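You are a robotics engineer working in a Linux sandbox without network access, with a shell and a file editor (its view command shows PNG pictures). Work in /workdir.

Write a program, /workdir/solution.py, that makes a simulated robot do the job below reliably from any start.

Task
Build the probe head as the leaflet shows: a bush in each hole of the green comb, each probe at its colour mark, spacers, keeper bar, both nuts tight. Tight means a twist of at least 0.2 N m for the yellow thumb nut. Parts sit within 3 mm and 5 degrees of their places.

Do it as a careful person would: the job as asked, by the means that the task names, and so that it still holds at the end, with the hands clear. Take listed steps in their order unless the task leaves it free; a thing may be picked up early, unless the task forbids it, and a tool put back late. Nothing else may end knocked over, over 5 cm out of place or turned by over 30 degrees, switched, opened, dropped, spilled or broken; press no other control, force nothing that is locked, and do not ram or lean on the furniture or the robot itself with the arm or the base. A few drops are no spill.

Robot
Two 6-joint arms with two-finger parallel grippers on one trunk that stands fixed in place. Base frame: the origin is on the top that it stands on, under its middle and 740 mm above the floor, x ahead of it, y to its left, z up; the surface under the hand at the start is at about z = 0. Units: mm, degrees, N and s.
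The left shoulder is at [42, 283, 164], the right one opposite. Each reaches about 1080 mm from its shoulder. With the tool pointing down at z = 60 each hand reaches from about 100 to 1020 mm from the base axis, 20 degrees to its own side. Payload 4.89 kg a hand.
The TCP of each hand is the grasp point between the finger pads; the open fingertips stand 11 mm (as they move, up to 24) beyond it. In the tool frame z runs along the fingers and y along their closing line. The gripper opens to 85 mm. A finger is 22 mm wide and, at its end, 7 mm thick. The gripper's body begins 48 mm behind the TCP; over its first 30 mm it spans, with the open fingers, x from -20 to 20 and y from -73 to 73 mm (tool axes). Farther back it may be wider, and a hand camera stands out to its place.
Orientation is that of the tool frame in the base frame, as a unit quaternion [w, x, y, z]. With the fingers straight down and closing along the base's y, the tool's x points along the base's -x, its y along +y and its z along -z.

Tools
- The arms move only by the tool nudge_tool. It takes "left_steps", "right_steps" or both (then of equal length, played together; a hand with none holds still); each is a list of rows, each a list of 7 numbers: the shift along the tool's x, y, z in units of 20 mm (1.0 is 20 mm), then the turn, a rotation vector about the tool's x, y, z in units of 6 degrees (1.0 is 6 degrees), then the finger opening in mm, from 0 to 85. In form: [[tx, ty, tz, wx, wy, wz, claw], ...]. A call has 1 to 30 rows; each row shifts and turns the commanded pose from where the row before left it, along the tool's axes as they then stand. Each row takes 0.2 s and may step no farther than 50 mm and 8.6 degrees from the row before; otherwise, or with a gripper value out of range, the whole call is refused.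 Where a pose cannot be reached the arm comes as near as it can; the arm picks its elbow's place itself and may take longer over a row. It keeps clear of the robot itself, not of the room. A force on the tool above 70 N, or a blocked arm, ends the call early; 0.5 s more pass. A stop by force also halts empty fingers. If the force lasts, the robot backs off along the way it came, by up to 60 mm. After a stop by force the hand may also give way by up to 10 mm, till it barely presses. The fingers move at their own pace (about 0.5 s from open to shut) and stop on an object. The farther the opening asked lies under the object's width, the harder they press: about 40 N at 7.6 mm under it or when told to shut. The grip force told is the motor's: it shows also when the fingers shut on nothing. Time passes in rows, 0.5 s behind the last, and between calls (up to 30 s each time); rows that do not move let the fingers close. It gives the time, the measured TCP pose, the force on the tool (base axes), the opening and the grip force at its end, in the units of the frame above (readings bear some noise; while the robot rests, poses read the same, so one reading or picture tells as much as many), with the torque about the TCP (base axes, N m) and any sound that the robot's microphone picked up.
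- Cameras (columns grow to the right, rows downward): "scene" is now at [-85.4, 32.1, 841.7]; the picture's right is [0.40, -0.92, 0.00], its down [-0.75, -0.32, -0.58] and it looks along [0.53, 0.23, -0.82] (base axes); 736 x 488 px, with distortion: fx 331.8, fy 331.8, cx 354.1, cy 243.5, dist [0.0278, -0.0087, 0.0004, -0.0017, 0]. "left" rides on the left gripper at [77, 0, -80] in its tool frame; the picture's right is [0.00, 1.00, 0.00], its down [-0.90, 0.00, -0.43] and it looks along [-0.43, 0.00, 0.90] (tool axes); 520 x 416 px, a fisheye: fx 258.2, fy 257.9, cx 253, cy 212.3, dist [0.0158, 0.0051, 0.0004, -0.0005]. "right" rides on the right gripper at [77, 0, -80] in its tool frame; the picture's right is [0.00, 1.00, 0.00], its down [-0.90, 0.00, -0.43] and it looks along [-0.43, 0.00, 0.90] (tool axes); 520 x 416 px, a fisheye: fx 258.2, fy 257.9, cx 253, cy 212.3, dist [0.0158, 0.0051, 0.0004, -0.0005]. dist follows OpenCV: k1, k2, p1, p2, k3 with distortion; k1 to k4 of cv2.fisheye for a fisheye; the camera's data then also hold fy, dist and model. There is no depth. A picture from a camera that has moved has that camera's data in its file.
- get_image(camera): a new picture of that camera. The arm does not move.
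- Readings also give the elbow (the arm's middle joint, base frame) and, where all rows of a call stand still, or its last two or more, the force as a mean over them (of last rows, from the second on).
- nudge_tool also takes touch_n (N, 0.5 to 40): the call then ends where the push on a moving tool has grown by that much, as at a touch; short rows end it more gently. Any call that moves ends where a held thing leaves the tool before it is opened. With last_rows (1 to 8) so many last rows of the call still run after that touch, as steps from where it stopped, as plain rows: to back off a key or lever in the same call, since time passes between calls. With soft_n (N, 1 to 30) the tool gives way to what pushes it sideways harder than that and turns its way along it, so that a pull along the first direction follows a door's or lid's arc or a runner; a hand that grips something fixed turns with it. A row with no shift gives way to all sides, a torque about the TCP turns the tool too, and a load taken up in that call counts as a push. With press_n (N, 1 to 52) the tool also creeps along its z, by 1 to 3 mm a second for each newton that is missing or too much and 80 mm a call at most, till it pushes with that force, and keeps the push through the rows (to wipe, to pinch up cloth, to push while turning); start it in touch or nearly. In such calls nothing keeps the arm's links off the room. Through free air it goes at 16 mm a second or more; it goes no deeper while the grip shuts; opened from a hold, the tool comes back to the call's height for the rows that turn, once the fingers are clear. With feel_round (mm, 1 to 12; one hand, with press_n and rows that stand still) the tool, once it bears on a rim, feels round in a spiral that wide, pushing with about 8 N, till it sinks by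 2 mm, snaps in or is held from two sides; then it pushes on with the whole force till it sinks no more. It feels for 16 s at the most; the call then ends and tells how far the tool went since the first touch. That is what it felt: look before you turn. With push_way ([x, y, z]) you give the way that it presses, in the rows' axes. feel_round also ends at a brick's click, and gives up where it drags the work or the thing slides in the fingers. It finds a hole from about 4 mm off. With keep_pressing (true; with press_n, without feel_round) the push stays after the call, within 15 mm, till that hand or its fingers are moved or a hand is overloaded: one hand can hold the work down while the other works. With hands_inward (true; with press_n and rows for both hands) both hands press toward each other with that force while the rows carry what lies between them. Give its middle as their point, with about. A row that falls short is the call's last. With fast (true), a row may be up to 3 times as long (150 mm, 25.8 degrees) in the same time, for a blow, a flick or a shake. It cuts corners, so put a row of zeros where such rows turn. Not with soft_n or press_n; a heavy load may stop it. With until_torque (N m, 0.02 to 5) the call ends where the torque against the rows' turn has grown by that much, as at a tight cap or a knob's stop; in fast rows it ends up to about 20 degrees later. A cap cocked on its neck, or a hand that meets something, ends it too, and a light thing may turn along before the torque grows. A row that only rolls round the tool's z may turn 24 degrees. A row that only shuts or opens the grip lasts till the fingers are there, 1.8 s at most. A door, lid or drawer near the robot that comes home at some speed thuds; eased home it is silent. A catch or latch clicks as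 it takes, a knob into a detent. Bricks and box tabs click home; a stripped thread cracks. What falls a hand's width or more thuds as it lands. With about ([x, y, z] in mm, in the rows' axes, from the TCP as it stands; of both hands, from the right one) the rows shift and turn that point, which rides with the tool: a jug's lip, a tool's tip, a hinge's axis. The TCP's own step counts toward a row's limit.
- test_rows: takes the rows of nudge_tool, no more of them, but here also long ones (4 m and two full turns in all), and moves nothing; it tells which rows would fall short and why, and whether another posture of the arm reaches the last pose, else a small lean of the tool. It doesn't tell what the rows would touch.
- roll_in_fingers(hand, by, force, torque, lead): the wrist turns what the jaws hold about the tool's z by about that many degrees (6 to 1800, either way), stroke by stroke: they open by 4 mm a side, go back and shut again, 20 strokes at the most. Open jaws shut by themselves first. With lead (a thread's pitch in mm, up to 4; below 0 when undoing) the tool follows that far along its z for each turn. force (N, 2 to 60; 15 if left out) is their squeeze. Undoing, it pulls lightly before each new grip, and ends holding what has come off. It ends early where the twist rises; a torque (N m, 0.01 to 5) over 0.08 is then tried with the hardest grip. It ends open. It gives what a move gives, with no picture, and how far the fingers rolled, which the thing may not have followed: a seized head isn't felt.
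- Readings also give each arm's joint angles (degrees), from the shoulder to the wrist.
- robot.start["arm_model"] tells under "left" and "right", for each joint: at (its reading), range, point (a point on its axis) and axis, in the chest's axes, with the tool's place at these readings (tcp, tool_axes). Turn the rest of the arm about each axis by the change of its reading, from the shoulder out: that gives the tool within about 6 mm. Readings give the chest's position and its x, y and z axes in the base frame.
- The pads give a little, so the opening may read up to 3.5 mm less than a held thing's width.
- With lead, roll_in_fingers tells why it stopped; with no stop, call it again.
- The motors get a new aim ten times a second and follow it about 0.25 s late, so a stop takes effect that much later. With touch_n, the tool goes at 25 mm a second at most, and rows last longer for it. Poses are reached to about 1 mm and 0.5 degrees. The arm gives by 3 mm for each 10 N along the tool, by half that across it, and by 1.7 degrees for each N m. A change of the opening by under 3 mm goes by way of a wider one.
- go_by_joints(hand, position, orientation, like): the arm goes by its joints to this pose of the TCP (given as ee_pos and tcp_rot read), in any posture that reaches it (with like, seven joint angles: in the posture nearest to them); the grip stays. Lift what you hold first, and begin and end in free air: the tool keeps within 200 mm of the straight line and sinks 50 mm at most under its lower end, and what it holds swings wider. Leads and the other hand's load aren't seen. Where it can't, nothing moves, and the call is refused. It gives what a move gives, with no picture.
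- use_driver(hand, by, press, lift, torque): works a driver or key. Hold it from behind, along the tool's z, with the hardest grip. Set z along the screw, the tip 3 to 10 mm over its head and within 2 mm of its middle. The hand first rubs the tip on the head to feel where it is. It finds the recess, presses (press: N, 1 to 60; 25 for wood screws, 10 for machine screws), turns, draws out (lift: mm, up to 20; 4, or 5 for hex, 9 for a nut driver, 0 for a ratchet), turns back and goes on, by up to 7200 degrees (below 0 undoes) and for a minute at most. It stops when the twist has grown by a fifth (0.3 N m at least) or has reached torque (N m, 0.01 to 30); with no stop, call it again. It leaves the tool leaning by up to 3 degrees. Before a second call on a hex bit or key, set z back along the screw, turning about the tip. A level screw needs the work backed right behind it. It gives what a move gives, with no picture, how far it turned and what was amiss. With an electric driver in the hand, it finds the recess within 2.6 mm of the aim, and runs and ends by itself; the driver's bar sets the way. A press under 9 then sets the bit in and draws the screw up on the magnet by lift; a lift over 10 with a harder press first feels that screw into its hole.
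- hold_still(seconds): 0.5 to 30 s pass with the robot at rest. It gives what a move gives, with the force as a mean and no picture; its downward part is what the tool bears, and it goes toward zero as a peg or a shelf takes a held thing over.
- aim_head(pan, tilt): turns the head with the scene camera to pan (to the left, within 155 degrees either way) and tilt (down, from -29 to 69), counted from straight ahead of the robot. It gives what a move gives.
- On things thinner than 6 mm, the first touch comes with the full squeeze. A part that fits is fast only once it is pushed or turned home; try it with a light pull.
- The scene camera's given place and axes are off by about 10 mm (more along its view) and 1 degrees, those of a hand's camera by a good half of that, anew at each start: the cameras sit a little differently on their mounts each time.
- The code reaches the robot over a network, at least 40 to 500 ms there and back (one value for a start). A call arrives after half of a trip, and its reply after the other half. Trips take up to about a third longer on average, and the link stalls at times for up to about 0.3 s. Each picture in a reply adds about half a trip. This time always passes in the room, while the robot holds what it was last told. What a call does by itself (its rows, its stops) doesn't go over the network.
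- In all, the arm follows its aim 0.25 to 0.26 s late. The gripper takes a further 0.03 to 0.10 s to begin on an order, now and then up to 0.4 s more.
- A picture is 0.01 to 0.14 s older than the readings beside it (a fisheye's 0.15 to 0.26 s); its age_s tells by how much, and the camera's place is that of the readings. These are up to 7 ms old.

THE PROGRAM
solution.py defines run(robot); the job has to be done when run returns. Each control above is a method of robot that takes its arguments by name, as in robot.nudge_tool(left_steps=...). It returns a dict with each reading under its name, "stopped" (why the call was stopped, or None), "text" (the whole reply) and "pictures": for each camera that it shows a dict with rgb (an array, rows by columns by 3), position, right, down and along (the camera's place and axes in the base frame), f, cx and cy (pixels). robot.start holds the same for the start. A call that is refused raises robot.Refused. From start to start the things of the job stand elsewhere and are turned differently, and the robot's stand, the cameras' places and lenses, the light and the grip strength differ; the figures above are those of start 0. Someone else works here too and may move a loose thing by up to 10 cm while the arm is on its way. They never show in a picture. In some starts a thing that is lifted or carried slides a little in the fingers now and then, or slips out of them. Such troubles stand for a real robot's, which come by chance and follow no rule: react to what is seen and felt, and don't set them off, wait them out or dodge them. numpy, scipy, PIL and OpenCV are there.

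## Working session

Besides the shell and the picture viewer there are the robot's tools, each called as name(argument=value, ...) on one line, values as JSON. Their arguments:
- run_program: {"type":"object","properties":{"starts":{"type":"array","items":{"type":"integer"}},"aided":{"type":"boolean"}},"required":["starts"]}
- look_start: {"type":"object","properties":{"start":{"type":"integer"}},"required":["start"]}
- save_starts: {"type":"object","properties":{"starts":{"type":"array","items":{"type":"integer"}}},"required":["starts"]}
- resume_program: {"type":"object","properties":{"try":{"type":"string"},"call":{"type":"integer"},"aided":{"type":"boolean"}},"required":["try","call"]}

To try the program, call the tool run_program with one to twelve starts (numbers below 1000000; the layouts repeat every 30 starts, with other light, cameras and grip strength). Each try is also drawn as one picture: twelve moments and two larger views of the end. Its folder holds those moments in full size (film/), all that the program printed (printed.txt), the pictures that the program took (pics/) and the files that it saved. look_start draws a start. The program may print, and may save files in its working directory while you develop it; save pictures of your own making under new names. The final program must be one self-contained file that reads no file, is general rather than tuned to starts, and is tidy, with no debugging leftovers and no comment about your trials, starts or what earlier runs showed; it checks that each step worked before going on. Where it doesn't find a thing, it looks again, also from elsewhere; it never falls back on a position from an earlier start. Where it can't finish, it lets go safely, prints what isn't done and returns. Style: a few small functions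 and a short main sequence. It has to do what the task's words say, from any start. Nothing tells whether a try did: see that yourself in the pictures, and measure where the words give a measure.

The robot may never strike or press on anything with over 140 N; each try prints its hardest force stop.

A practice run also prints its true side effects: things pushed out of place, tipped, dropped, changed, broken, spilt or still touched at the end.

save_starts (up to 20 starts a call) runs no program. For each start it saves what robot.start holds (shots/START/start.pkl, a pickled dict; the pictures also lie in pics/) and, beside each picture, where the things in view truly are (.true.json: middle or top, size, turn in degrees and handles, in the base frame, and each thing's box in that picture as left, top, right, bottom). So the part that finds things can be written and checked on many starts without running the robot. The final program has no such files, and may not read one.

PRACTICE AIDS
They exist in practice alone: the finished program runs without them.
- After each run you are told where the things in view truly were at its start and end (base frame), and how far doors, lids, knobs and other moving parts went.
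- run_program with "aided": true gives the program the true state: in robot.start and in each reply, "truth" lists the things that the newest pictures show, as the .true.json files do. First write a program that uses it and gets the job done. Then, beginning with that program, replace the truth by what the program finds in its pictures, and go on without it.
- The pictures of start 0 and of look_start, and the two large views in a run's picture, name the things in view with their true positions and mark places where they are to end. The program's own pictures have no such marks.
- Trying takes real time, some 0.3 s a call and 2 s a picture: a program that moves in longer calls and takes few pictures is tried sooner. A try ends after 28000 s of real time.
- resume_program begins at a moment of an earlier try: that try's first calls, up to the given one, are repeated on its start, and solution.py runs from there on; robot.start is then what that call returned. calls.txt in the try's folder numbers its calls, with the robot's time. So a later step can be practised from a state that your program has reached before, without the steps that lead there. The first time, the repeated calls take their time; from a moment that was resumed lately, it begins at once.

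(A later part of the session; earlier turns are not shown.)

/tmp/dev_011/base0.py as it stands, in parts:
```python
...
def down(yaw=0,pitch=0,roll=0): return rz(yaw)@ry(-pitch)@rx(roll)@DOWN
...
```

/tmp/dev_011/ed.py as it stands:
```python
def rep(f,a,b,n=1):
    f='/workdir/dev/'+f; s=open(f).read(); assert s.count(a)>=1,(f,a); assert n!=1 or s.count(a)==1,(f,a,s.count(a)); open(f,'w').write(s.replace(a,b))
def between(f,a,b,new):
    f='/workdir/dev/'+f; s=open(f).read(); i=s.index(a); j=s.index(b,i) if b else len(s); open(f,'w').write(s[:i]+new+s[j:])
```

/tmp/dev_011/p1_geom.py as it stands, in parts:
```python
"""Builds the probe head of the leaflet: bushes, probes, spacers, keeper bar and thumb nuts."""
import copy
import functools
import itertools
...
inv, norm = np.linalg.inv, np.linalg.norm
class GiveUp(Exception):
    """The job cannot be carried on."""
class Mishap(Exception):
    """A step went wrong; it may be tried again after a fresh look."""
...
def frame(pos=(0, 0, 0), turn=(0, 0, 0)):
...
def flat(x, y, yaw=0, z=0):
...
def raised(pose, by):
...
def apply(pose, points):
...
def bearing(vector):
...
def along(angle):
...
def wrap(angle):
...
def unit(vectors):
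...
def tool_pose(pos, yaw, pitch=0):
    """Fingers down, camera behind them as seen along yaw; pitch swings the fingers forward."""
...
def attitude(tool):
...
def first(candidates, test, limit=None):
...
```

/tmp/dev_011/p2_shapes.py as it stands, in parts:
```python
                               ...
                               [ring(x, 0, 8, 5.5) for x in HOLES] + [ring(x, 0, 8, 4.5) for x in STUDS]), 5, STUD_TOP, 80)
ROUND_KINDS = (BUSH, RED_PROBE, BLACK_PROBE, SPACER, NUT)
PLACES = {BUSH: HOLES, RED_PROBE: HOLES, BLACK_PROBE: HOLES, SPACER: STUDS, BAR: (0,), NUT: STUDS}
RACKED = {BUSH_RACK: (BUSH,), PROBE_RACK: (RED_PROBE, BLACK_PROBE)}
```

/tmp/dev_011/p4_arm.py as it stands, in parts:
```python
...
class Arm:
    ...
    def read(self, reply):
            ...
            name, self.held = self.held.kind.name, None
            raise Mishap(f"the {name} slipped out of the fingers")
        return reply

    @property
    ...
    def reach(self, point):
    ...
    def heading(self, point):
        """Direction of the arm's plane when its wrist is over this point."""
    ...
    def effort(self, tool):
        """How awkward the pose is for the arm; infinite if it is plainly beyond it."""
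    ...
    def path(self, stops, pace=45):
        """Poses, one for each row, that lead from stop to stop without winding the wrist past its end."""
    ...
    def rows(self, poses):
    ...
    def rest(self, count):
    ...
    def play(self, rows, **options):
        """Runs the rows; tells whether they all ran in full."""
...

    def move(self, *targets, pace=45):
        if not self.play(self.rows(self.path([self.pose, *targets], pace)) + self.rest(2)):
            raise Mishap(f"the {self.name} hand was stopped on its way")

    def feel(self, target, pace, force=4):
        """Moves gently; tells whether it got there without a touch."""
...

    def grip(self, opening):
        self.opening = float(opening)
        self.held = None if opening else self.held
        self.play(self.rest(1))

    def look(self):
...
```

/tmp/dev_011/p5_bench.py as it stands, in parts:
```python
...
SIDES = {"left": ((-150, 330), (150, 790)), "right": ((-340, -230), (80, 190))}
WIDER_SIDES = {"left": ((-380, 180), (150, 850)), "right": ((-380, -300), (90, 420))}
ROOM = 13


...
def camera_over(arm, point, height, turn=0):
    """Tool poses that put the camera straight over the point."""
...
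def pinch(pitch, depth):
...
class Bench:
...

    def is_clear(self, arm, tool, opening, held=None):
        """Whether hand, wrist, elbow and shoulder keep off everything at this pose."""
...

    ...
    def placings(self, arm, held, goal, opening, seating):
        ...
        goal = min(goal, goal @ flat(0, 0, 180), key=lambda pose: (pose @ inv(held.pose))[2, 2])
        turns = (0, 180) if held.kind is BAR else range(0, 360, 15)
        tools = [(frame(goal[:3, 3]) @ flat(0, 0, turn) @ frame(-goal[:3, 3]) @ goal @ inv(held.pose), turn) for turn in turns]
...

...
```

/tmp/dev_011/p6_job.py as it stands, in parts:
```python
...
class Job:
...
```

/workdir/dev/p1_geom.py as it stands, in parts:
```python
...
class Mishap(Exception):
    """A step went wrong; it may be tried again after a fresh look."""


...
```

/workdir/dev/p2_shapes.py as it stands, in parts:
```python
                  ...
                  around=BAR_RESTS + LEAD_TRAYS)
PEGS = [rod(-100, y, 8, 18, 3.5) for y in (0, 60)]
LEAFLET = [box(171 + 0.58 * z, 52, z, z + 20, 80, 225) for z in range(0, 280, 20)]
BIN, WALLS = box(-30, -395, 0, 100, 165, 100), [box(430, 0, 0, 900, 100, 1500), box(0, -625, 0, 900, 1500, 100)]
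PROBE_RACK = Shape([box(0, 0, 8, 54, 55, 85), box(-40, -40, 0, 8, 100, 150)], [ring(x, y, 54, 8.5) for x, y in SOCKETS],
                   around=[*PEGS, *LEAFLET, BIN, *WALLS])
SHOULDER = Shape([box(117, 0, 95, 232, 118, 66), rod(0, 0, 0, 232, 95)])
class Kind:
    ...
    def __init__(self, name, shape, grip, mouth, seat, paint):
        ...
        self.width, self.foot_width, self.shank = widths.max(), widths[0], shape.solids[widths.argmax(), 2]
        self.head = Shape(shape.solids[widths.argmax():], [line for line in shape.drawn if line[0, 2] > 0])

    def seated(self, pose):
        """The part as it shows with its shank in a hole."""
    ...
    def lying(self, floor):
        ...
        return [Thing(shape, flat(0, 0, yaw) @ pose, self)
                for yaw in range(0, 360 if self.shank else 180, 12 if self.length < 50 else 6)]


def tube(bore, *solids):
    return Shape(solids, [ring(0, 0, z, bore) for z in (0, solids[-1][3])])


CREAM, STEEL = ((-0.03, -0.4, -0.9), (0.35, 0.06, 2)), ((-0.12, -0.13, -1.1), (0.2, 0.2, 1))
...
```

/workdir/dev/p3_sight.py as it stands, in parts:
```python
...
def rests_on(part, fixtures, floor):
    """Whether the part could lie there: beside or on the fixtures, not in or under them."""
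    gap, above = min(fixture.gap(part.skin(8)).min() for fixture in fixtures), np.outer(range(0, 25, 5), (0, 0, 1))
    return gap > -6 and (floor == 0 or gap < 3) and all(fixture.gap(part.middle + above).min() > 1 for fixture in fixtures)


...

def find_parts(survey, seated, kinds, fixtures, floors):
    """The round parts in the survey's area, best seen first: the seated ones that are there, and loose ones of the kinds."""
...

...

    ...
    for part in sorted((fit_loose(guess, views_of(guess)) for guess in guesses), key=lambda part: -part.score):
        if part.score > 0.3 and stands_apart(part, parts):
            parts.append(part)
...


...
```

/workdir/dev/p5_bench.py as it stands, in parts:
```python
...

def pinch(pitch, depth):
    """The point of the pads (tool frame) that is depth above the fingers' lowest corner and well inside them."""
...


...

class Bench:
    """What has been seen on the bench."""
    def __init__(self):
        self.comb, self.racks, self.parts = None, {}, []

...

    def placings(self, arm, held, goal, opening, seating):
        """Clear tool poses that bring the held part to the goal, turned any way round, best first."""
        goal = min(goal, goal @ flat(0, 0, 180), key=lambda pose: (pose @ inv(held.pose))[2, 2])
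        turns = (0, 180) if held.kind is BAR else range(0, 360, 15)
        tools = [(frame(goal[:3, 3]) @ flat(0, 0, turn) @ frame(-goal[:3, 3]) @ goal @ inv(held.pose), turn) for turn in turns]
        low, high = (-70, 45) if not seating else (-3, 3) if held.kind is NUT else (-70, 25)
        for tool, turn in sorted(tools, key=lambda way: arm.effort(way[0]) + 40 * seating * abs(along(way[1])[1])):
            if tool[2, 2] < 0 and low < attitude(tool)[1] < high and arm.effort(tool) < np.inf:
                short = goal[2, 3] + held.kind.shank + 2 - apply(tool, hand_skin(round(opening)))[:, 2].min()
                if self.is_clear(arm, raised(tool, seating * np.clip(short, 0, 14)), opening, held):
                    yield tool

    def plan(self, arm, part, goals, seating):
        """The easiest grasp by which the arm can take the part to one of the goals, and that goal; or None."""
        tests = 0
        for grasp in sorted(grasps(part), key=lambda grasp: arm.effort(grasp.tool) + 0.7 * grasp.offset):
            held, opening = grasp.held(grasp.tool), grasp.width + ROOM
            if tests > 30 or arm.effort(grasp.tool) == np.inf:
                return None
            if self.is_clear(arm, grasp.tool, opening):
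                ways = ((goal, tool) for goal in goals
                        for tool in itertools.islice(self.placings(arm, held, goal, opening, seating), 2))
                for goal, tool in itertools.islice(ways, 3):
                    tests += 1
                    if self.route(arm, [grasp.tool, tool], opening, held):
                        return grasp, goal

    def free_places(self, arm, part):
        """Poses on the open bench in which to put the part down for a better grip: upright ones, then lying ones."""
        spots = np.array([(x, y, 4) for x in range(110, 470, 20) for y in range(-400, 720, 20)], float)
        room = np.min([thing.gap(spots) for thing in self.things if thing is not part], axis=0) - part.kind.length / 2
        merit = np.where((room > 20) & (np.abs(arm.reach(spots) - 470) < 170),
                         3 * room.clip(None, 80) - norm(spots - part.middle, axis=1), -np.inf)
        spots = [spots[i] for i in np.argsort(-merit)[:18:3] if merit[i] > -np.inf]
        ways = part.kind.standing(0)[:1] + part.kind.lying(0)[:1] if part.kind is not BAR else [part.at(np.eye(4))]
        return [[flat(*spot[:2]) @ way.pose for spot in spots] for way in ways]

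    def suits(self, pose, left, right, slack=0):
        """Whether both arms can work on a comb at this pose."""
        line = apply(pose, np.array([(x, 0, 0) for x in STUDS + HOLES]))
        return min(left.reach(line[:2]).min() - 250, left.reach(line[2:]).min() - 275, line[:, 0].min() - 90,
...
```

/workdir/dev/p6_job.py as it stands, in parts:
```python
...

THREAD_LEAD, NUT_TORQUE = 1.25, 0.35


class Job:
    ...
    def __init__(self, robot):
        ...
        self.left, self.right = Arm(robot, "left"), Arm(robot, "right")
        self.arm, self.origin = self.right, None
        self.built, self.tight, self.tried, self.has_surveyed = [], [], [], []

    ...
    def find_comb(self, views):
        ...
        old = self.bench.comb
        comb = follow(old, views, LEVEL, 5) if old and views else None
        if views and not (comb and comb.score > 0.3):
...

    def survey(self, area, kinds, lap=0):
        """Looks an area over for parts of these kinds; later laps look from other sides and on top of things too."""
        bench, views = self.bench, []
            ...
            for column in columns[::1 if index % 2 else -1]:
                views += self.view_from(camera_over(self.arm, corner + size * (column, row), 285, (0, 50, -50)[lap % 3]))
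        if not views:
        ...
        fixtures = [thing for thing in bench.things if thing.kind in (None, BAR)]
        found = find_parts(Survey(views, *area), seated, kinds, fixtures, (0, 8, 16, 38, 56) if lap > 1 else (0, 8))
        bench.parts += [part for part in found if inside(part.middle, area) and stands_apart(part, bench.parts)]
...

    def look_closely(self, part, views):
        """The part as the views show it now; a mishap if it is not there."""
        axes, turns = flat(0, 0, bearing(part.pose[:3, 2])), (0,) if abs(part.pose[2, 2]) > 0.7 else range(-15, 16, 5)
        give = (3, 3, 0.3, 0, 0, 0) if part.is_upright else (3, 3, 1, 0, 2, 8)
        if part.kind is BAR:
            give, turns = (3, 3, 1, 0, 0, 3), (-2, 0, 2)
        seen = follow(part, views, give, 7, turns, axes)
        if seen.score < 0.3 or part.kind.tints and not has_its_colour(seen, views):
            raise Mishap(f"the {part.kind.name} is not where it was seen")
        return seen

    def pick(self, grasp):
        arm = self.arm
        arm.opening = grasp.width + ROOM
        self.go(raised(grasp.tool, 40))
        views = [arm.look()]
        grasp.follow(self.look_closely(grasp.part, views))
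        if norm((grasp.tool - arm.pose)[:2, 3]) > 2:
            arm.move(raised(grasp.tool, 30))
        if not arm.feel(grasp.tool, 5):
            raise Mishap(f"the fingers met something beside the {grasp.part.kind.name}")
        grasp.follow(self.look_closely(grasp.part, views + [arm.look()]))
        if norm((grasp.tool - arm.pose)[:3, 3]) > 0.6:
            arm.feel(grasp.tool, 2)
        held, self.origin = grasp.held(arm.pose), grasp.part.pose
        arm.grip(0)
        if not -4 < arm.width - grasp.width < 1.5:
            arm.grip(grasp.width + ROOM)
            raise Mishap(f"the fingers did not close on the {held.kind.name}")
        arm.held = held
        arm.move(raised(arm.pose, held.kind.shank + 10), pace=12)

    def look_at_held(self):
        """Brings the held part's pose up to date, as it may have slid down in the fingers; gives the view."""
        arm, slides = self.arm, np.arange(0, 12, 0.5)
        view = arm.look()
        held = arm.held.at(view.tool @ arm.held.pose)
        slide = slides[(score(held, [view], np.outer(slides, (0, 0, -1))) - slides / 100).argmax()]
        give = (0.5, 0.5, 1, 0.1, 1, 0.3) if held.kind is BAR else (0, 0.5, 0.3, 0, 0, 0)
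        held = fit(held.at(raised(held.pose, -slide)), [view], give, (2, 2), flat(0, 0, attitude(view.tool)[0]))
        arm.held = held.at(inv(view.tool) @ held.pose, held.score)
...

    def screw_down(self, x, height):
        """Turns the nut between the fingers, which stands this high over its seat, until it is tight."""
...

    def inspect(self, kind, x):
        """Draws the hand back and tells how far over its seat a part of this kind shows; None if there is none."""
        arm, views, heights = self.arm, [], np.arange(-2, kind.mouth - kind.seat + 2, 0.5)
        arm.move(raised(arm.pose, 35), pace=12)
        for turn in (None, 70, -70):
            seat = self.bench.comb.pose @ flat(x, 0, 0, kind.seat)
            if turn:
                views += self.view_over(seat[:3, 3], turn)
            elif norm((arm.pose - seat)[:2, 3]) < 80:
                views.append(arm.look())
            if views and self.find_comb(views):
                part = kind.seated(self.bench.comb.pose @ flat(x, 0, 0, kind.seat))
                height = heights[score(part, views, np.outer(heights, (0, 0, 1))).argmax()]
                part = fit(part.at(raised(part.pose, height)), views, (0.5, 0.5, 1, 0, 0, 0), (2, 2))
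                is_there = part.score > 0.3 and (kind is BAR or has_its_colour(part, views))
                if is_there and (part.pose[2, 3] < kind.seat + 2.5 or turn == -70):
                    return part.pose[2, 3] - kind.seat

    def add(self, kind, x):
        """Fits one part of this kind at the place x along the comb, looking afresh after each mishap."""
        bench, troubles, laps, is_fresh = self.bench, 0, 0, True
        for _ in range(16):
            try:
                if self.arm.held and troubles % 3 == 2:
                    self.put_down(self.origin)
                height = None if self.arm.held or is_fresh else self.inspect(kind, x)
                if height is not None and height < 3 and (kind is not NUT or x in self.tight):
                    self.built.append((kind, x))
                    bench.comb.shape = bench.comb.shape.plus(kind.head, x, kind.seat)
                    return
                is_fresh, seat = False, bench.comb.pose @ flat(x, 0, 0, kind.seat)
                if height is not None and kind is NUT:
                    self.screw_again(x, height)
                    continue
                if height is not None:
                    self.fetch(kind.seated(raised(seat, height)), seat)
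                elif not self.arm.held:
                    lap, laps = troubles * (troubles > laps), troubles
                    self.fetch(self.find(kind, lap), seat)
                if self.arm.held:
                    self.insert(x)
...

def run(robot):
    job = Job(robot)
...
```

```bash
cd /workdir; cat > /tmp/m3.py <<'E'
exec(open('/workdir/dev/ed.py').read())
f='p1_geom.py'
rep(f,'''    """A step went wrong; it may be tried again after a fresh look."""
''','''    """A step went wrong; it may be tried again after a fresh look, first round the spot if one is given."""

    def __init__(self, text, spot=None):
        super().__init__(text)
        self.spot = spot
''')
f='p2_shapes.py'
rep(f,'''PEGS = [rod(-100, y, 8, 18, 3.5) for y in (0, 60)]
''','')
rep(f,"around=[*PEGS, *LEAFLET","around=[*LEAFLET")
rep(f,'''ROUND_KINDS = (BUSH, RED_PROBE, BLACK_PROBE, SPACER, NUT)
''','') if 'ROUND_KINDS' in open('/workdir/dev/'+f).read() else None
rep(f,'''        self.head = Shape(shape.solids[widths.argmax():], [line for line in shape.drawn if line[0, 2] > 0])
''','''        self.head = Shape(shape.solids[widths.argmax():], [line for line in shape.drawn if line[0, 2] > 0])
        self.least_score = 0.2 if {BRASS, YELLOW} & set(paint.values()) else 0.3
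''')
f='p3_sight.py'
rep(f,'''    gap, above = min(fixture.gap(part.skin(8)).min() for fixture in fixtures), np.outer(range(0, 25, 5), (0, 0, 1))
    return gap > -6 and (floor == 0 or gap < 3) and all(fixture.gap(part.middle + above).min() > 1 for fixture in fixtures)
''','''    skin, above = part.skin(5), part.middle + np.outer(range(0, 25, 5), (0, 0, 1))
    gap = min(fixture.gap(skin).min() for fixture in fixtures)
    return gap > -4.2 and (floor == 0 or gap < 3) and all(fixture.gap(above).min() > 3 for fixture in fixtures)
''')
rep(f,"if part.score > 0.3 and stands_apart(part, parts):","if part.score > part.kind.least_score and stands_apart(part, parts):")
f='p4_arm.py'
rep(f,'''raise Mishap(f"the {name} slipped out of the fingers")''','''raise Mishap(f"the {name} slipped out of the fingers", self.pose[:3, 3])''')
rep(f,'''    def move(self, *targets, pace=45):
        if not self.play(self.rows(self.path([self.pose, *targets], pace)) + self.rest(2)):
''','''    def move(self, *targets, pace=None):
        pace = pace or (25 if self.held else 45)
        if not self.play(self.rows(self.path([self.pose, *targets], pace)) + self.rest(2)):
''')
rep(f,'''    def grip(self, opening):
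        self.opening = float(opening)
''','''    def lower(self, height, pace, force):
        """Brings the held part's foot down to this height; tells whether it got there without a touch."""
        return self.foot < height or self.feel(raised(self.pose, height - self.foot), pace, force)

    def feel_round(self):
        """Searches for the hole that the held part has just missed; tells whether it was felt."""
        reply = self.read(self.robot.nudge_tool(**{self.name + "_steps": self.rest(5)}, press_n=7, feel_round=4,
                                                push_way=(-self.pose[2, :3]).tolist()))
        return "sank" in (reply["stopped"] or "")

    def grip(self, opening):
        self.opening = min(85.0, opening)
''')
f='p5_bench.py'
between(f,'def pinch(','class Bench','''def pinch(pitch, depth, width=0, inward=11):
    """The point of the pads (tool frame) that is depth above the fingers' lowest corner and well inside them."""
    sin, cos = abs(np.sin(np.radians(pitch))), np.cos(np.radians(pitch))
    inward = min(inward, depth / (2 * sin + 1e-9))
    return np.array([np.sign(pitch) * (11 - inward), 0, fingertip(width) - (depth - inward * sin) / cos])


class Grasp:
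    """A way to hold a part: the fingers close level on a point of it, which lies at the pinch of the pads."""

    def __init__(self, part, point, width, yaw, pitch, pinch, room=ROOM, cost=0):
        self.part, self.width, self.opening, self.cost = part, width, min(85, width + room), cost
        self.tool = tool_pose((part.pose @ (*point, 1))[:3], yaw, pitch) @ frame(-pinch)

    def follow(self, part):
        self.part, self.tool = part, part.pose @ inv(self.part.pose) @ self.tool

    def held(self, tool):
        """The part in the tool frame, once the fingers have closed on it at this pose."""
        pose = inv(tool) @ self.part.pose
        if abs(pose[1, 2]) < 0.5:
            pose = frame(pose[:3, 3] * (1, 0, 1), (0, bearing((pose[2, 2], pose[0, 2])), 0))
        return Thing(self.part.kind.shape, pose, self.part.kind)


def yaws_across(part):
    """The yaws at which the fingers close square to a round part's axis."""
    axis = part.pose[:3, 2]
    return [yaw for yaw in bearing(axis) + np.arange(0, 360, 15) if abs(axis[:2] @ along(yaw + 90)) < 0.1]


def firm_grasps(part):
    """Grasps that keep the part true and its foot free."""
    kind, upward, pitches = part.kind, part.pose[2, 2], range(-60, 41, 10)
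    if kind is BAR:
        return [Grasp(part, (x, 0, kind.grip), kind.width, bearing(part.pose[:, 0]) + turn, pitch, pinch(pitch, 4.5),
                      cost=0.7 * abs(x)) for x in (0, -36, 36, -72, 72) for turn in (0, 180) for pitch in pitches]
    if upward < -0.7 and kind.shank:
        width, turned = (kind.width, 0) if kind is NUT else (kind.foot_width, 90)
        return [Grasp(part, (0, 0, 8), width, yaw, pitch, pinch(pitch - turned, 6))
                for yaw in yaws_across(part) for pitch in (30, 40)]
    ends = [part] if kind.shank or upward > 0.7 else [part, part.at(part.pose @ frame((0, 0, kind.length), (0, 180, 0)))]
    depth = min(7, kind.grip - kind.shank - 2 if upward > 0.7 else kind.width / 2 - 3)
    return [Grasp(end, (0, 0, kind.grip), kind.width, yaw, pitch, pinch(pitch, depth))
            for end in ends for yaw in yaws_across(part) for pitch in pitches]


def tight_grasps(part):
    """Grasps that only serve to get a part out of a tight spot: shallow, off the pads' middle, or from end to end."""
    kind, axis = part.kind, part.pose[:3, 2]
    if kind is BAR:
        holds = [((x, 0, 6), kind.width, bearing(part.pose[:, 0]) + np.array([0, 180])) for x in range(-108, 109, 36)]
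    elif axis[2] < -0.7 and kind.shank > 9:
        holds = [((0, 0, 6), kind.foot_width, yaws_across(part))]
    else:
        holds = [((0, 0, kind.grip), kind.width, yaws_across(part))]
    if kind is not BAR and abs(axis[2]) < 0.4:
        holds.append(((0, 0, kind.length / 2), kind.length, bearing(axis) + np.array([90, -90])))
    return [Grasp(part, point, width, yaw, pitch, pinch(pitch, depth, width, inward), 8,
                  0.3 * abs(point[0]) - 12 * depth - 2 * inward)
            for point, width, yaws in holds for yaw in yaws for pitch in (-45, -30, -15, -2, 2, 15, 30)
            for depth in (5.5, 4, 2.5) for inward in (11, 5)]


''')
rep(f,"self.comb, self.racks, self.parts = None, {}, []","self.comb, self.racks, self.parts, self.tried_tools = None, {}, [], []")
between(f,'    def placings(','    def suits(','''    def placings(self, arm, held, goal, opening, seating):
        """Clear tool poses that bring the held part to the goal, turned any way round, best first."""
        def cost(way):
            tool, turn = way
            lie = (tool @ held.pose)[:2, 2] @ along(arm.heading(goal[:3, 3]))
            return arm.effort(tool) + 40 * seating * abs(along(turn)[1]) + 25 * lie

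        goal = min(goal, goal @ flat(0, 0, 180), key=lambda pose: (pose @ inv(held.pose))[2, 2])
        turns = (0, 180) if held.kind is BAR and seating else range(0, 360, 15)
        tools = [(frame(goal[:3, 3]) @ flat(0, 0, turn) @ frame(-goal[:3, 3]) @ goal @ inv(held.pose), turn) for turn in turns]
        low, high = (-70, 45) if not seating else (-3, 3) if held.kind is NUT else (-70, 25)
        for tool, _ in sorted(tools, key=cost):
            if tool[2, 2] < 0 and abs(tool[2, 1]) < 0.4 and low < attitude(tool)[1] < high and arm.effort(tool) < np.inf:
                short = goal[2, 3] + seating * held.kind.shank + 2 - apply(tool, hand_skin(round(opening)))[:, 2].min()
                if self.is_clear(arm, raised(tool, np.clip(short, 0, 10 if seating else 5)), opening, held):
                    yield tool

    def carrying_grasp(self, arm, grasps, goals, seating):
        """The easiest of the grasps by which the arm can take the part to one of the goals, and that goal; or None."""
        def cost(grasp):
            tries = sum(norm((grasp.tool - tool)[:3] / (1, 1, 1, 20)) < 0.5 for tool in self.tried_tools)
            return arm.effort(grasp.tool) + grasp.cost + 25 * tries

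        tests = 0
        for grasp in sorted(grasps, key=cost):
            if tests > 30 or arm.effort(grasp.tool) == np.inf:
                return None
            if self.is_clear(arm, grasp.tool, grasp.opening):
                held = grasp.held(grasp.tool)
                ways = ((goal, tool) for goal in goals
                        for tool in itertools.islice(self.placings(arm, held, goal, grasp.opening, seating), 2))
                for goal, tool in itertools.islice(ways, 3):
                    tests += 1
                    if self.route(arm, [grasp.tool, tool], grasp.opening, held):
                        return grasp, goal

    def plan(self, arm, part, seat):
        """A grasp and where to take the part with it: to its seat, or else to an open place, more upright if that can be."""
        grasps, kind = firm_grasps(part), part.kind
        ways = [np.eye(4)] if kind is BAR else [way.pose for way in kind.standing(0) + kind.lying(0)[:1]]
        as_it_is = min(ways, key=lambda way: abs(way[2, 2] - part.pose[2, 2]))
        for way in [seat] + [way for way in ways if 0.5 < way[2, 2] - as_it_is[2, 2] < 1.5] + [as_it_is]:
            plan = self.carrying_grasp(arm, grasps, [seat] if way is seat else self.open_places(arm, part, way), way is seat)
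            if plan:
                return plan
        return self.carrying_grasp(arm, tight_grasps(part), self.open_places(arm, part, as_it_is), False)

    def open_places(self, arm, part, way):
        """Poses on the open bench for a part that is to rest in this way."""
        spots = np.array([(x, y, 4) for x in range(110, 470, 20) for y in range(-400, 720, 20)], float)
        room = np.min([thing.gap(spots) for thing in self.things if thing is not part], axis=0) - min(40, part.kind.length / 2)
        merit = np.where((room > 15) & (np.abs(arm.reach(spots) - 470) < 170),
                         3 * room.clip(None, 80) - norm(spots - part.middle, axis=1), -np.inf)
        return [flat(*spots[i, :2]) @ way for i in np.argsort(-merit)[:18:3] if merit[i] > -np.inf]

''')
E
python /tmp/m3.py; grep -n "class Kind" -A12 dev/p2_shapes.py | tail -4 | cut -c1-140
```

```text
181-        self.width, self.foot_width, self.shank = widths.max(), widths[0], shape.solids[widths.argmax(), 2]
182-        self.head = Shape(shape.solids[widths.argmax():], [line for line in shape.drawn if line[0, 2] > 0])
183-        self.least_score = 0.2 if {BRASS, YELLOW} & set(paint.values()) else 0.3
184-
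```

```bash
cd /workdir; cat > /tmp/m4.py <<'E'
exec(open('/workdir/dev/ed.py').read())
rep('p1_geom.py','''    """A step went wrong; it may be tried again after a fresh look, first round the spot if one is given."""

    def __init__(self, text, spot=None):
        super().__init__(text)
        self.spot = spot
''','''    """A step went wrong; it may be tried again after a fresh look."""
''')
rep('p1_geom.py',"import copy\n","import contextlib\nimport copy\n")
rep('p4_arm.py',''', self.pose[:3, 3])
        return reply''',''')
        return reply''')
f='p2_shapes.py'
rep(f,'''                for yaw in range(0, 360 if self.shank else 180, 12 if self.length < 50 else 6)]
''','''                for yaw in range(0, 360 if self.shank else 180, 12 if self.length < 50 else 6)]

    @property
    def rests(self):
        """The poses in which it can rest on the bench, the upright one first."""
        return [np.eye(4)] if self is BAR else [part.pose for part in self.standing(0) + self.lying(0)[:1]]
''')
f='p5_bench.py'
rep(f,'''pitch, pinch(pitch, 4.5),
                      cost=0.7 * abs(x)) for x in (0, -36, 36, -72, 72) for turn in (0, 180) for pitch in pitches]''','''pitch, pinch(pitch, 3.4),
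                      cost=0.7 * abs(x)) for x in (0, -36, 36, -72, 72) for turn in (0, 180) for pitch in range(-30, 31, 10)]''')
rep(f,'''pinch(pitch, depth, width, inward), 8,
                  0.3 * abs(point[0]) - 12 * depth - 2 * inward)''','''pinch(pitch, depth, width, inward),
                  ROOM if width > kind.width else 8, 0.3 * abs(point[0]) - 12 * depth - 2 * inward)''')
rep(f,"turns = (0, 180) if held.kind is BAR and seating else","turns = (0, 180) if held.kind is BAR else")
between(f,'    def plan(','    def suits(','''    def plan(self, arm, part, seat):
        """A grasp and where to take the part with it: to its seat, or else to an open place, more upright if that can be."""
        grasps, rests = firm_grasps(part), part.kind.rests
        as_it_is = min(rests, key=lambda rest: abs(rest[2, 2] - part.pose[2, 2]))
        plan = self.carrying_grasp(arm, grasps, [seat], True)
        for rest in [rest for rest in rests if 0.5 < rest[2, 2] - as_it_is[2, 2] < 1.5] + [as_it_is]:
            plan = plan or self.carrying_grasp(arm, grasps, self.open_places(arm, part, rest), False)
        return plan or self.carrying_grasp(arm, tight_grasps(part), self.open_places(arm, part, as_it_is), False)

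    def open_places(self, arm, part, rest):
        """A few poses on the open bench for a part that is to rest in this way."""
        def room(points):
            return np.min([thing.gap(points) for thing in self.things], axis=0)

        spots = np.array([(x, y, 4) for x in range(110, 470, 20) for y in range(-400, 720, 20)], float)
        spots = spots[np.abs(arm.reach(spots) - 470) < 170]
        spots = spots[np.argsort(norm(spots - part.middle, axis=1) - 3 * room(spots).clip(None, 90))[:90:3]]
        poses = (flat(x, y, yaw) @ rest for x, y, _ in spots for yaw in range(0, 180, 30 if part.kind is BAR else 180))
        return list(itertools.islice((pose for pose in poses if room(apply(pose, part.kind.shape.skin(15))).min() > 15), 6))

''')
rep(f,'''    def is_clear(self''','''    def area_round(self, spot):
        corner, far_corner = self.area(WHOLE_BENCH)
        return np.clip(spot[:2], corner + (190, 170), far_corner - (190, 170)) + ((-190, -170), (190, 170))

    def is_clear(self''')
rep(f,"ROOM = 13\n","WHOLE_BENCH = ((-380, -300), (150, 850))\nFLOORS = (0, 8, 16, 26, 38, 55)\nROOM = 13\n")
f='p6_job.py'
rep(f,'''        self.arm, self.origin = self.right, None
''','''        self.arm, self.origin, self.spot, self.sweeps = self.right, None, None, []
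''')
rep(f,"follow(old, views, LEVEL, 5)","follow(old, views, LEVEL, square(5))")
rep(f,'''    def survey(self, area, kinds, lap=0):
        """Looks an area over for parts of these kinds; later laps look from other sides and on top of things too."""''','''    def survey(self, area, kinds, floors=FLOORS[:2], turn=0):
        """Looks an area over for parts of these kinds that rest at these heights."""''')
rep(f,"285, (0, 50, -50)[lap % 3]))","285, turn))")
rep(f,"fixtures, (0, 8, 16, 38, 56) if lap > 1 else (0, 8))","fixtures, floors)")
between(f,'    def look_closely(','    def screw_down(','''    def look_closely(self, part, views):
        """The part as the views show it now; a mishap if it is not there."""
        seen = fit_loose(part, views, square(7))
        if seen.score < part.kind.least_score + 0.05 or not has_its_colours(seen, views):
            raise Mishap(f"the {part.kind.name} is not where it was seen")
        return seen

    def pick(self, grasp):
        arm, name = self.arm, grasp.part.kind.name
        self.bench.tried_tools.append(grasp.tool)
        arm.opening = grasp.opening
        self.go(raised(grasp.tool, 40))
        views = [arm.look()]
        grasp.follow(self.look_closely(grasp.part, views))
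        if norm((grasp.tool - arm.pose)[:2, 3]) > 1.5:
            arm.move(raised(grasp.tool, 30))
        if not arm.feel(grasp.tool, 5) and arm.pose[2, 3] > grasp.tool[2, 3] + 1.5:
            raise Mishap(f"the fingers met something beside the {name}")
        grasp.follow(self.look_closely(grasp.part, views + [arm.look()]))
        if norm((grasp.tool - arm.pose)[:3, 3]) > 0.6:
            arm.feel(grasp.tool, 2)
        held, self.origin = grasp.held(arm.pose), grasp.part.pose
        arm.grip(0)
        if not 0.85 * grasp.width - 1 < arm.width < grasp.width + 2.5:
            arm.grip(grasp.opening)
            raise Mishap(f"the fingers did not close on the {name}")
        arm.held = held
        arm.move(raised(arm.pose, held.kind.shank + 10), pace=12)

    def look_at_held(self):
        """Brings the held part's pose up to date, as it may have slid or turned between the pads; gives the view."""
        arm, view = self.arm, self.arm.look()
        held, axes = arm.held.at(view.tool @ arm.held.pose), flat(0, 0, attitude(view.tool)[0])
        across_sight = unit(np.cross(held.middle - view.pose[:3, 3], axes[:3, 1]))
        give, turns = ((0.5, 0.5, 1, 0.1, 1, 0.3), (0, -3, 3)) if held.kind is BAR else ((0, 0.5, 0.3, 0, 0, 0), range(-12, 13, 6))
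        held = follow(held, [view], give, np.outer(np.arange(-6, 6.1, 0.5), across_sight), np.outer(turns, (0, 1, 0)), axes)
        arm.held = held.at(inv(view.tool) @ held.pose, held.score)
        return view.mask(held)

    def put_down(self, goals):
        """Sets the held part down at the first of the goals that it can be brought to."""
        bench, arm, part = self.bench, self.arm, self.arm.held
        tools = (tool for goal in goals for tool in itertools.islice(bench.placings(arm, part, goal, arm.width + 8, False), 4))
        tool = first(tools, lambda tool: bench.route(arm, [tool], arm.width, part), 20)
        if tool is None:
            raise Mishap(f"there is no way to put the {part.kind.name} down")
        goal = tool @ part.pose
        self.go(raised(tool, 15 + part.kind.shank))
        self.look_at_held()
        if arm.feel(raised(goal @ inv(arm.held.pose), 4), 5):
            arm.feel(raised(arm.pose, -8), 1, 2)
        arm.grip(arm.width + ROOM)
        arm.move(raised(arm.pose, 30), pace=10)
        bench.parts.append(part.at(goal, 0.9))

    def put_away(self):
        """Frees the hand; a probe, which cannot stand, goes back to where it came from if it can."""
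        part = self.arm.held.at(self.arm.pose @ self.arm.held.pose)
        places = [pose for rest in part.kind.rests for pose in self.bench.open_places(self.arm, part, rest)]
        self.put_down([self.origin] + places if part.kind.shape is PROBE else places + [self.origin])

    def best_bet(self, kind, arms):
        """The most promising part of a kind and the arm to take it, after the measure of that promise; or None."""
        def promise(part, arm):
            tries = sum(1 + (other is arm) for other, place in self.tried if norm(part.middle - place) < 8)
            is_in_the_way = self.bench.comb.gap(part.middle[None])[0] < 15 and part.middle[2] > COMB_TOP
            return part.score - kind.least_score + 0.3 * is_in_the_way - 0.05 * tries - 0.06 * arms.index(arm)

        bets = [(promise(part, arm), part, arm) for part in self.bench.parts if part.kind is kind
                for arm in arms if arm.reach(part.middle) < 950]
        return max(bets, key=lambda bet: bet[0], default=None)

    def start_with(self, arm):
        """Gets an arm ready; the first time, it looks over its own side of the bench."""
        self.use(arm)
        if arm not in self.has_surveyed:
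            self.survey(self.bench.area(SIDES[arm.name]), (BUSH, BAR) if arm is self.left else (SPACER, NUT))
            self.has_surveyed.append(arm)

    def find(self, kind):
        """Settles on a part and an arm; looks round the spot of a mishap first, and all over while no part is promising."""
        arms = (self.left, self.right) if kind in (BUSH, BAR) else (self.right, self.left)
        if self.spot is not None:
            area, self.spot = self.bench.area_round(self.spot), None
            self.survey(area, (kind,), FLOORS)
        if arms[0] not in self.has_surveyed:
            self.start_with(arms[0])
        while not ((bet := self.best_bet(kind, arms)) and bet[0] > -0.06) and self.sweeps:
            turn, index = self.sweeps.pop(0)
            self.start_with(arms[index])
            self.survey(self.bench.area(WIDER_SIDES[self.arm.name]), (kind,), FLOORS, turn)
        if not bet:
            raise GiveUp(f"no {kind.name} is in sight")
        _, part, arm = bet
        self.tried.append((arm, part.middle))
        self.start_with(arm)
        return part

    def fetch(self, part, seat):
        """Takes a part up in a grip that will do for its seat; where there is none, puts it down better instead."""
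        bench, arm = self.bench, self.arm
        bench.parts = [other for other in bench.parts if other is not part]
        if not part.is_upright and (views := self.view_from(camera_over(arm, part.middle, 200))):
            part = self.look_closely(part, views)
        grasp, goal = bench.plan(arm, part, seat) or (None, None)
        if not grasp:
            bench.parts.append(part)
            raise Mishap(f"the {arm.name} hand cannot get at the {part.kind.name}")
        self.pick(grasp)
        if goal is not seat:
            self.put_down([goal])

    def aim(self, seat, height):
        """Steers the held part's foot by sight to this height, over its seat (given in the comb's frame)."""
        arm = self.arm
        for _ in range(5):
            if not self.find_comb([self.look_at_held()]) and not self.find_comb(self.view_over(self.bench.comb.middle)):
                raise Mishap("the comb is not where it was seen")
            tool = raised(self.bench.comb.pose @ seat, height - seat[2, 3]) @ inv(arm.held.pose)
            error = apply(tool, arm.held.skin(20)) - apply(arm.pose, arm.held.skin(20))
            miss, drop = norm(error[:, :2], axis=1).max(), abs(error[:, 2].mean())
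            if miss > 4:
                self.go(raised(tool, OVER_COMB - height))
            elif (miss > 0.3 or drop > 3) and not arm.feel(tool, 4) and arm.foot > height + 3:
                arm.move(raised(arm.pose, 15))
                raise Mishap(f"something is in the way of the {arm.held.kind.name}")
            if miss < 1 and drop < 3:
                return

    def insert(self, x):
        """Brings the held part into or onto its seat and lets go of it."""
        bench, arm, kind = self.bench, self.arm, self.arm.held.kind
        ways = bench.placings(arm, arm.held, bench.comb.pose @ flat(x, 0, 0, kind.seat), arm.width + ROOM, True)
        tool = first(ways, lambda tool: bench.route(arm, [tool], arm.width, arm.held), 8)
        if tool is None:
            raise Mishap(f"the {kind.name} cannot be brought to its seat as it is held")
        seat = flat(x, 0, bearing((inv(bench.comb.pose) @ tool @ arm.held.pose)[:, 0]), kind.seat)
        self.go(raised(tool, OVER_COMB - kind.seat))
        self.aim(seat, kind.mouth + 5)
        if not self.sink(kind):
            arm.move(raised(arm.pose, kind.mouth + 10 - arm.foot), pace=8)
            raise Mishap(f"the {kind.name} did not go in")
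        if kind is NUT:
            self.screw_down(x, arm.foot - kind.seat)
        arm.grip(arm.width + ROOM if arm.held else arm.opening)

    def sink(self, kind):
        """Lowers the held part from over its seat, feeling round if it catches; tells whether it can be let go."""
        arm, deep_enough = self.arm, kind.mouth - 14
        if arm.lower(kind.mouth - 6, 1.5, 3):
            arm.lower(kind.seat + 0.3, 4, 5)
        if arm.foot > deep_enough:
            is_caught = arm.feel_round()
            if kind is NUT:
                return is_caught and kind.seat - 2 < arm.foot < kind.mouth + 1.5
            arm.lower(kind.seat + 0.3, 4, 5)
        return arm.foot < deep_enough

''')
between(f,'    def inspect(','def run(','''    def inspect(self, kind, x):
        """Draws the hand back and gives the part of this kind that shows at the place x; None if there is none."""
        arm, views, rises = self.arm, [], np.outer(np.arange(-2, kind.mouth - kind.seat + 2, 0.5), (0, 0, 1))
        arm.move(raised(arm.pose, 35), pace=12)
        for turn in (None, 70, -70):
            seat = self.bench.comb.pose @ flat(x, 0, 0, kind.seat)
            if turn:
                views += self.view_over(seat[:3, 3], turn)
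            elif norm((arm.pose - seat)[:2, 3]) < 80:
                views.append(arm.look())
            if views and self.find_comb(views):
                seat, tilts = self.bench.comb.pose @ flat(x, 0, 0, kind.seat), (0, -4, 4) if kind is BAR else (0,)
                part = follow(kind.seated(seat), views, (0.5, 0.5, 1, 0.3, 0.3, 0), rises, np.outer(tilts, (0, 1, 0)), seat)
                is_there = part.score > kind.least_score and has_its_colours(part, views)
                if is_there and (is_home(part) or turn == -70):
                    return part

    def add(self, kind, x):
        """Fits one part of this kind at the place x along the comb, looking afresh after each mishap."""
        bench, misses, is_empty = self.bench, 0, True
        self.spot, self.sweeps = None, list(itertools.product((0, 50, -50), (0, 1)))
        for _ in range(20):
            try:
                if self.arm.held and misses > 1:
                    self.put_away()
                there = None if self.arm.held or is_empty else self.inspect(kind, x)
                if there and is_home(there) and (kind is not NUT or x in self.tight):
                    self.built.append((kind, x))
                    bench.comb.shape = bench.comb.shape.plus(kind.head, x, kind.seat)
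                    return
                seat = bench.comb.pose @ flat(x, 0, 0, kind.seat)
                if there and kind is NUT:
                    self.screw_again(x, there.pose[2, 3] - kind.seat)
                elif not self.arm.held:
                    misses = 0
                    self.fetch(there or self.find(kind), seat)
                is_empty = not (there or self.arm.held)
                if self.arm.held:
                    self.spot = seat[:2, 3]
                    self.insert(x)
            except Mishap as mishap:
                print(f"Trying again: {mishap}.")
                self.spot, misses, is_empty = self.arm.pose[:2, 3], misses + 1, False
        raise GiveUp(f"the {kind.name} could not be fitted")

    def leave(self):
        """Sets down what is still held and draws both hands clear."""
        arm = self.arm
        with contextlib.suppress(Mishap, self.robot.Refused):
            if arm.held:
                self.put_away()
        with contextlib.suppress(Mishap, self.robot.Refused):
            if arm.held:
                arm.lower(0, 4, 3)
                arm.grip(arm.width + ROOM)
        for arm in (self.arm, self.left, self.right):
            with contextlib.suppress(Mishap, self.robot.Refused):
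                self.park(arm)


''')
rep(f,'''THREAD_LEAD, NUT_TORQUE = 1.25, 0.35
''','''THREAD_LEAD, NUT_TORQUE, OVER_COMB = 1.25, 0.35, 113


def is_home(part):
    """Whether a part on the comb is all the way down."""
    return (part.skin(20)[:, 2] - part.shape.skin(20)[:, 2]).max() < part.kind.seat + 3
''')
E
python /tmp/m4.py; cat > /tmp/t2.py <<'E'
exec(open('/tmp/t1.py').read().split("if __name__")[0])
def T(t): return '%s yaw %.0f p %.0f'%(t[:3,3].round(),wrap(attitude(t)[0]),attitude(t)[1])
for s,kind,c in ((10,BLACK_PROBE,(345,-45,8)),(12,RED_PROBE,(361,297,8)),(15,RED_PROBE,(480,188,8)),(5,BUSH,(480,162,19)),(1,BUSH,(426,538,10)),(19,BUSH,(472,343,13))):
    r=Run(f'011_start{s}'); c=np.array(c,float); job=rebuild(r,len(r.log)-3); b=job.bench; b.parts=[p for p in b.parts if p.kind is not kind]
    vs=[r.view(n) for n in nearest_views(r,c,4,150)]
    area=c[:2]+((-80,-80),(80,80))
    ps=find_parts(Survey(vs,*area),[],(kind,),[t for t in b.things if t.kind in (None,BAR)],FLOORS); print(s,[P(p) for p in ps],[round(v.pose[2,3]) for v in vs])
    p=min(ps,key=lambda p:norm(p.middle-c)); seat=b.comb.pose@flat(90,0,0,kind.seat)
    for arm in (job.left,job.right):
        arm.pose=tool_pose((300,arm.side*200,250),arm.heading(np.array([300,arm.side*200])))
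        t=time.time(); pl=b.plan(arm,p,seat)
        print('   ',arm.name,pl and (T(pl[0].tool),pl[0].width,pl[0].opening,'seat' if pl[1] is seat else (pl[1][:3,3].round(),pl[1][2,2].round(1))),'%.1fs'%(time.time()-t))
E
OMP_NUM_THREADS=1 python /tmp/t2.py
```

```text
10 [] [149, 189, 273, 274]Traceback (most recent call last):
  File "/tmp/t2.py", line 8, in <module>
    p=min(ps,key=lambda p:norm(p.middle-c)); seat=b.comb.pose@flat(90,0,0,kind.seat)
ValueError: min() iterable argument is empty
```

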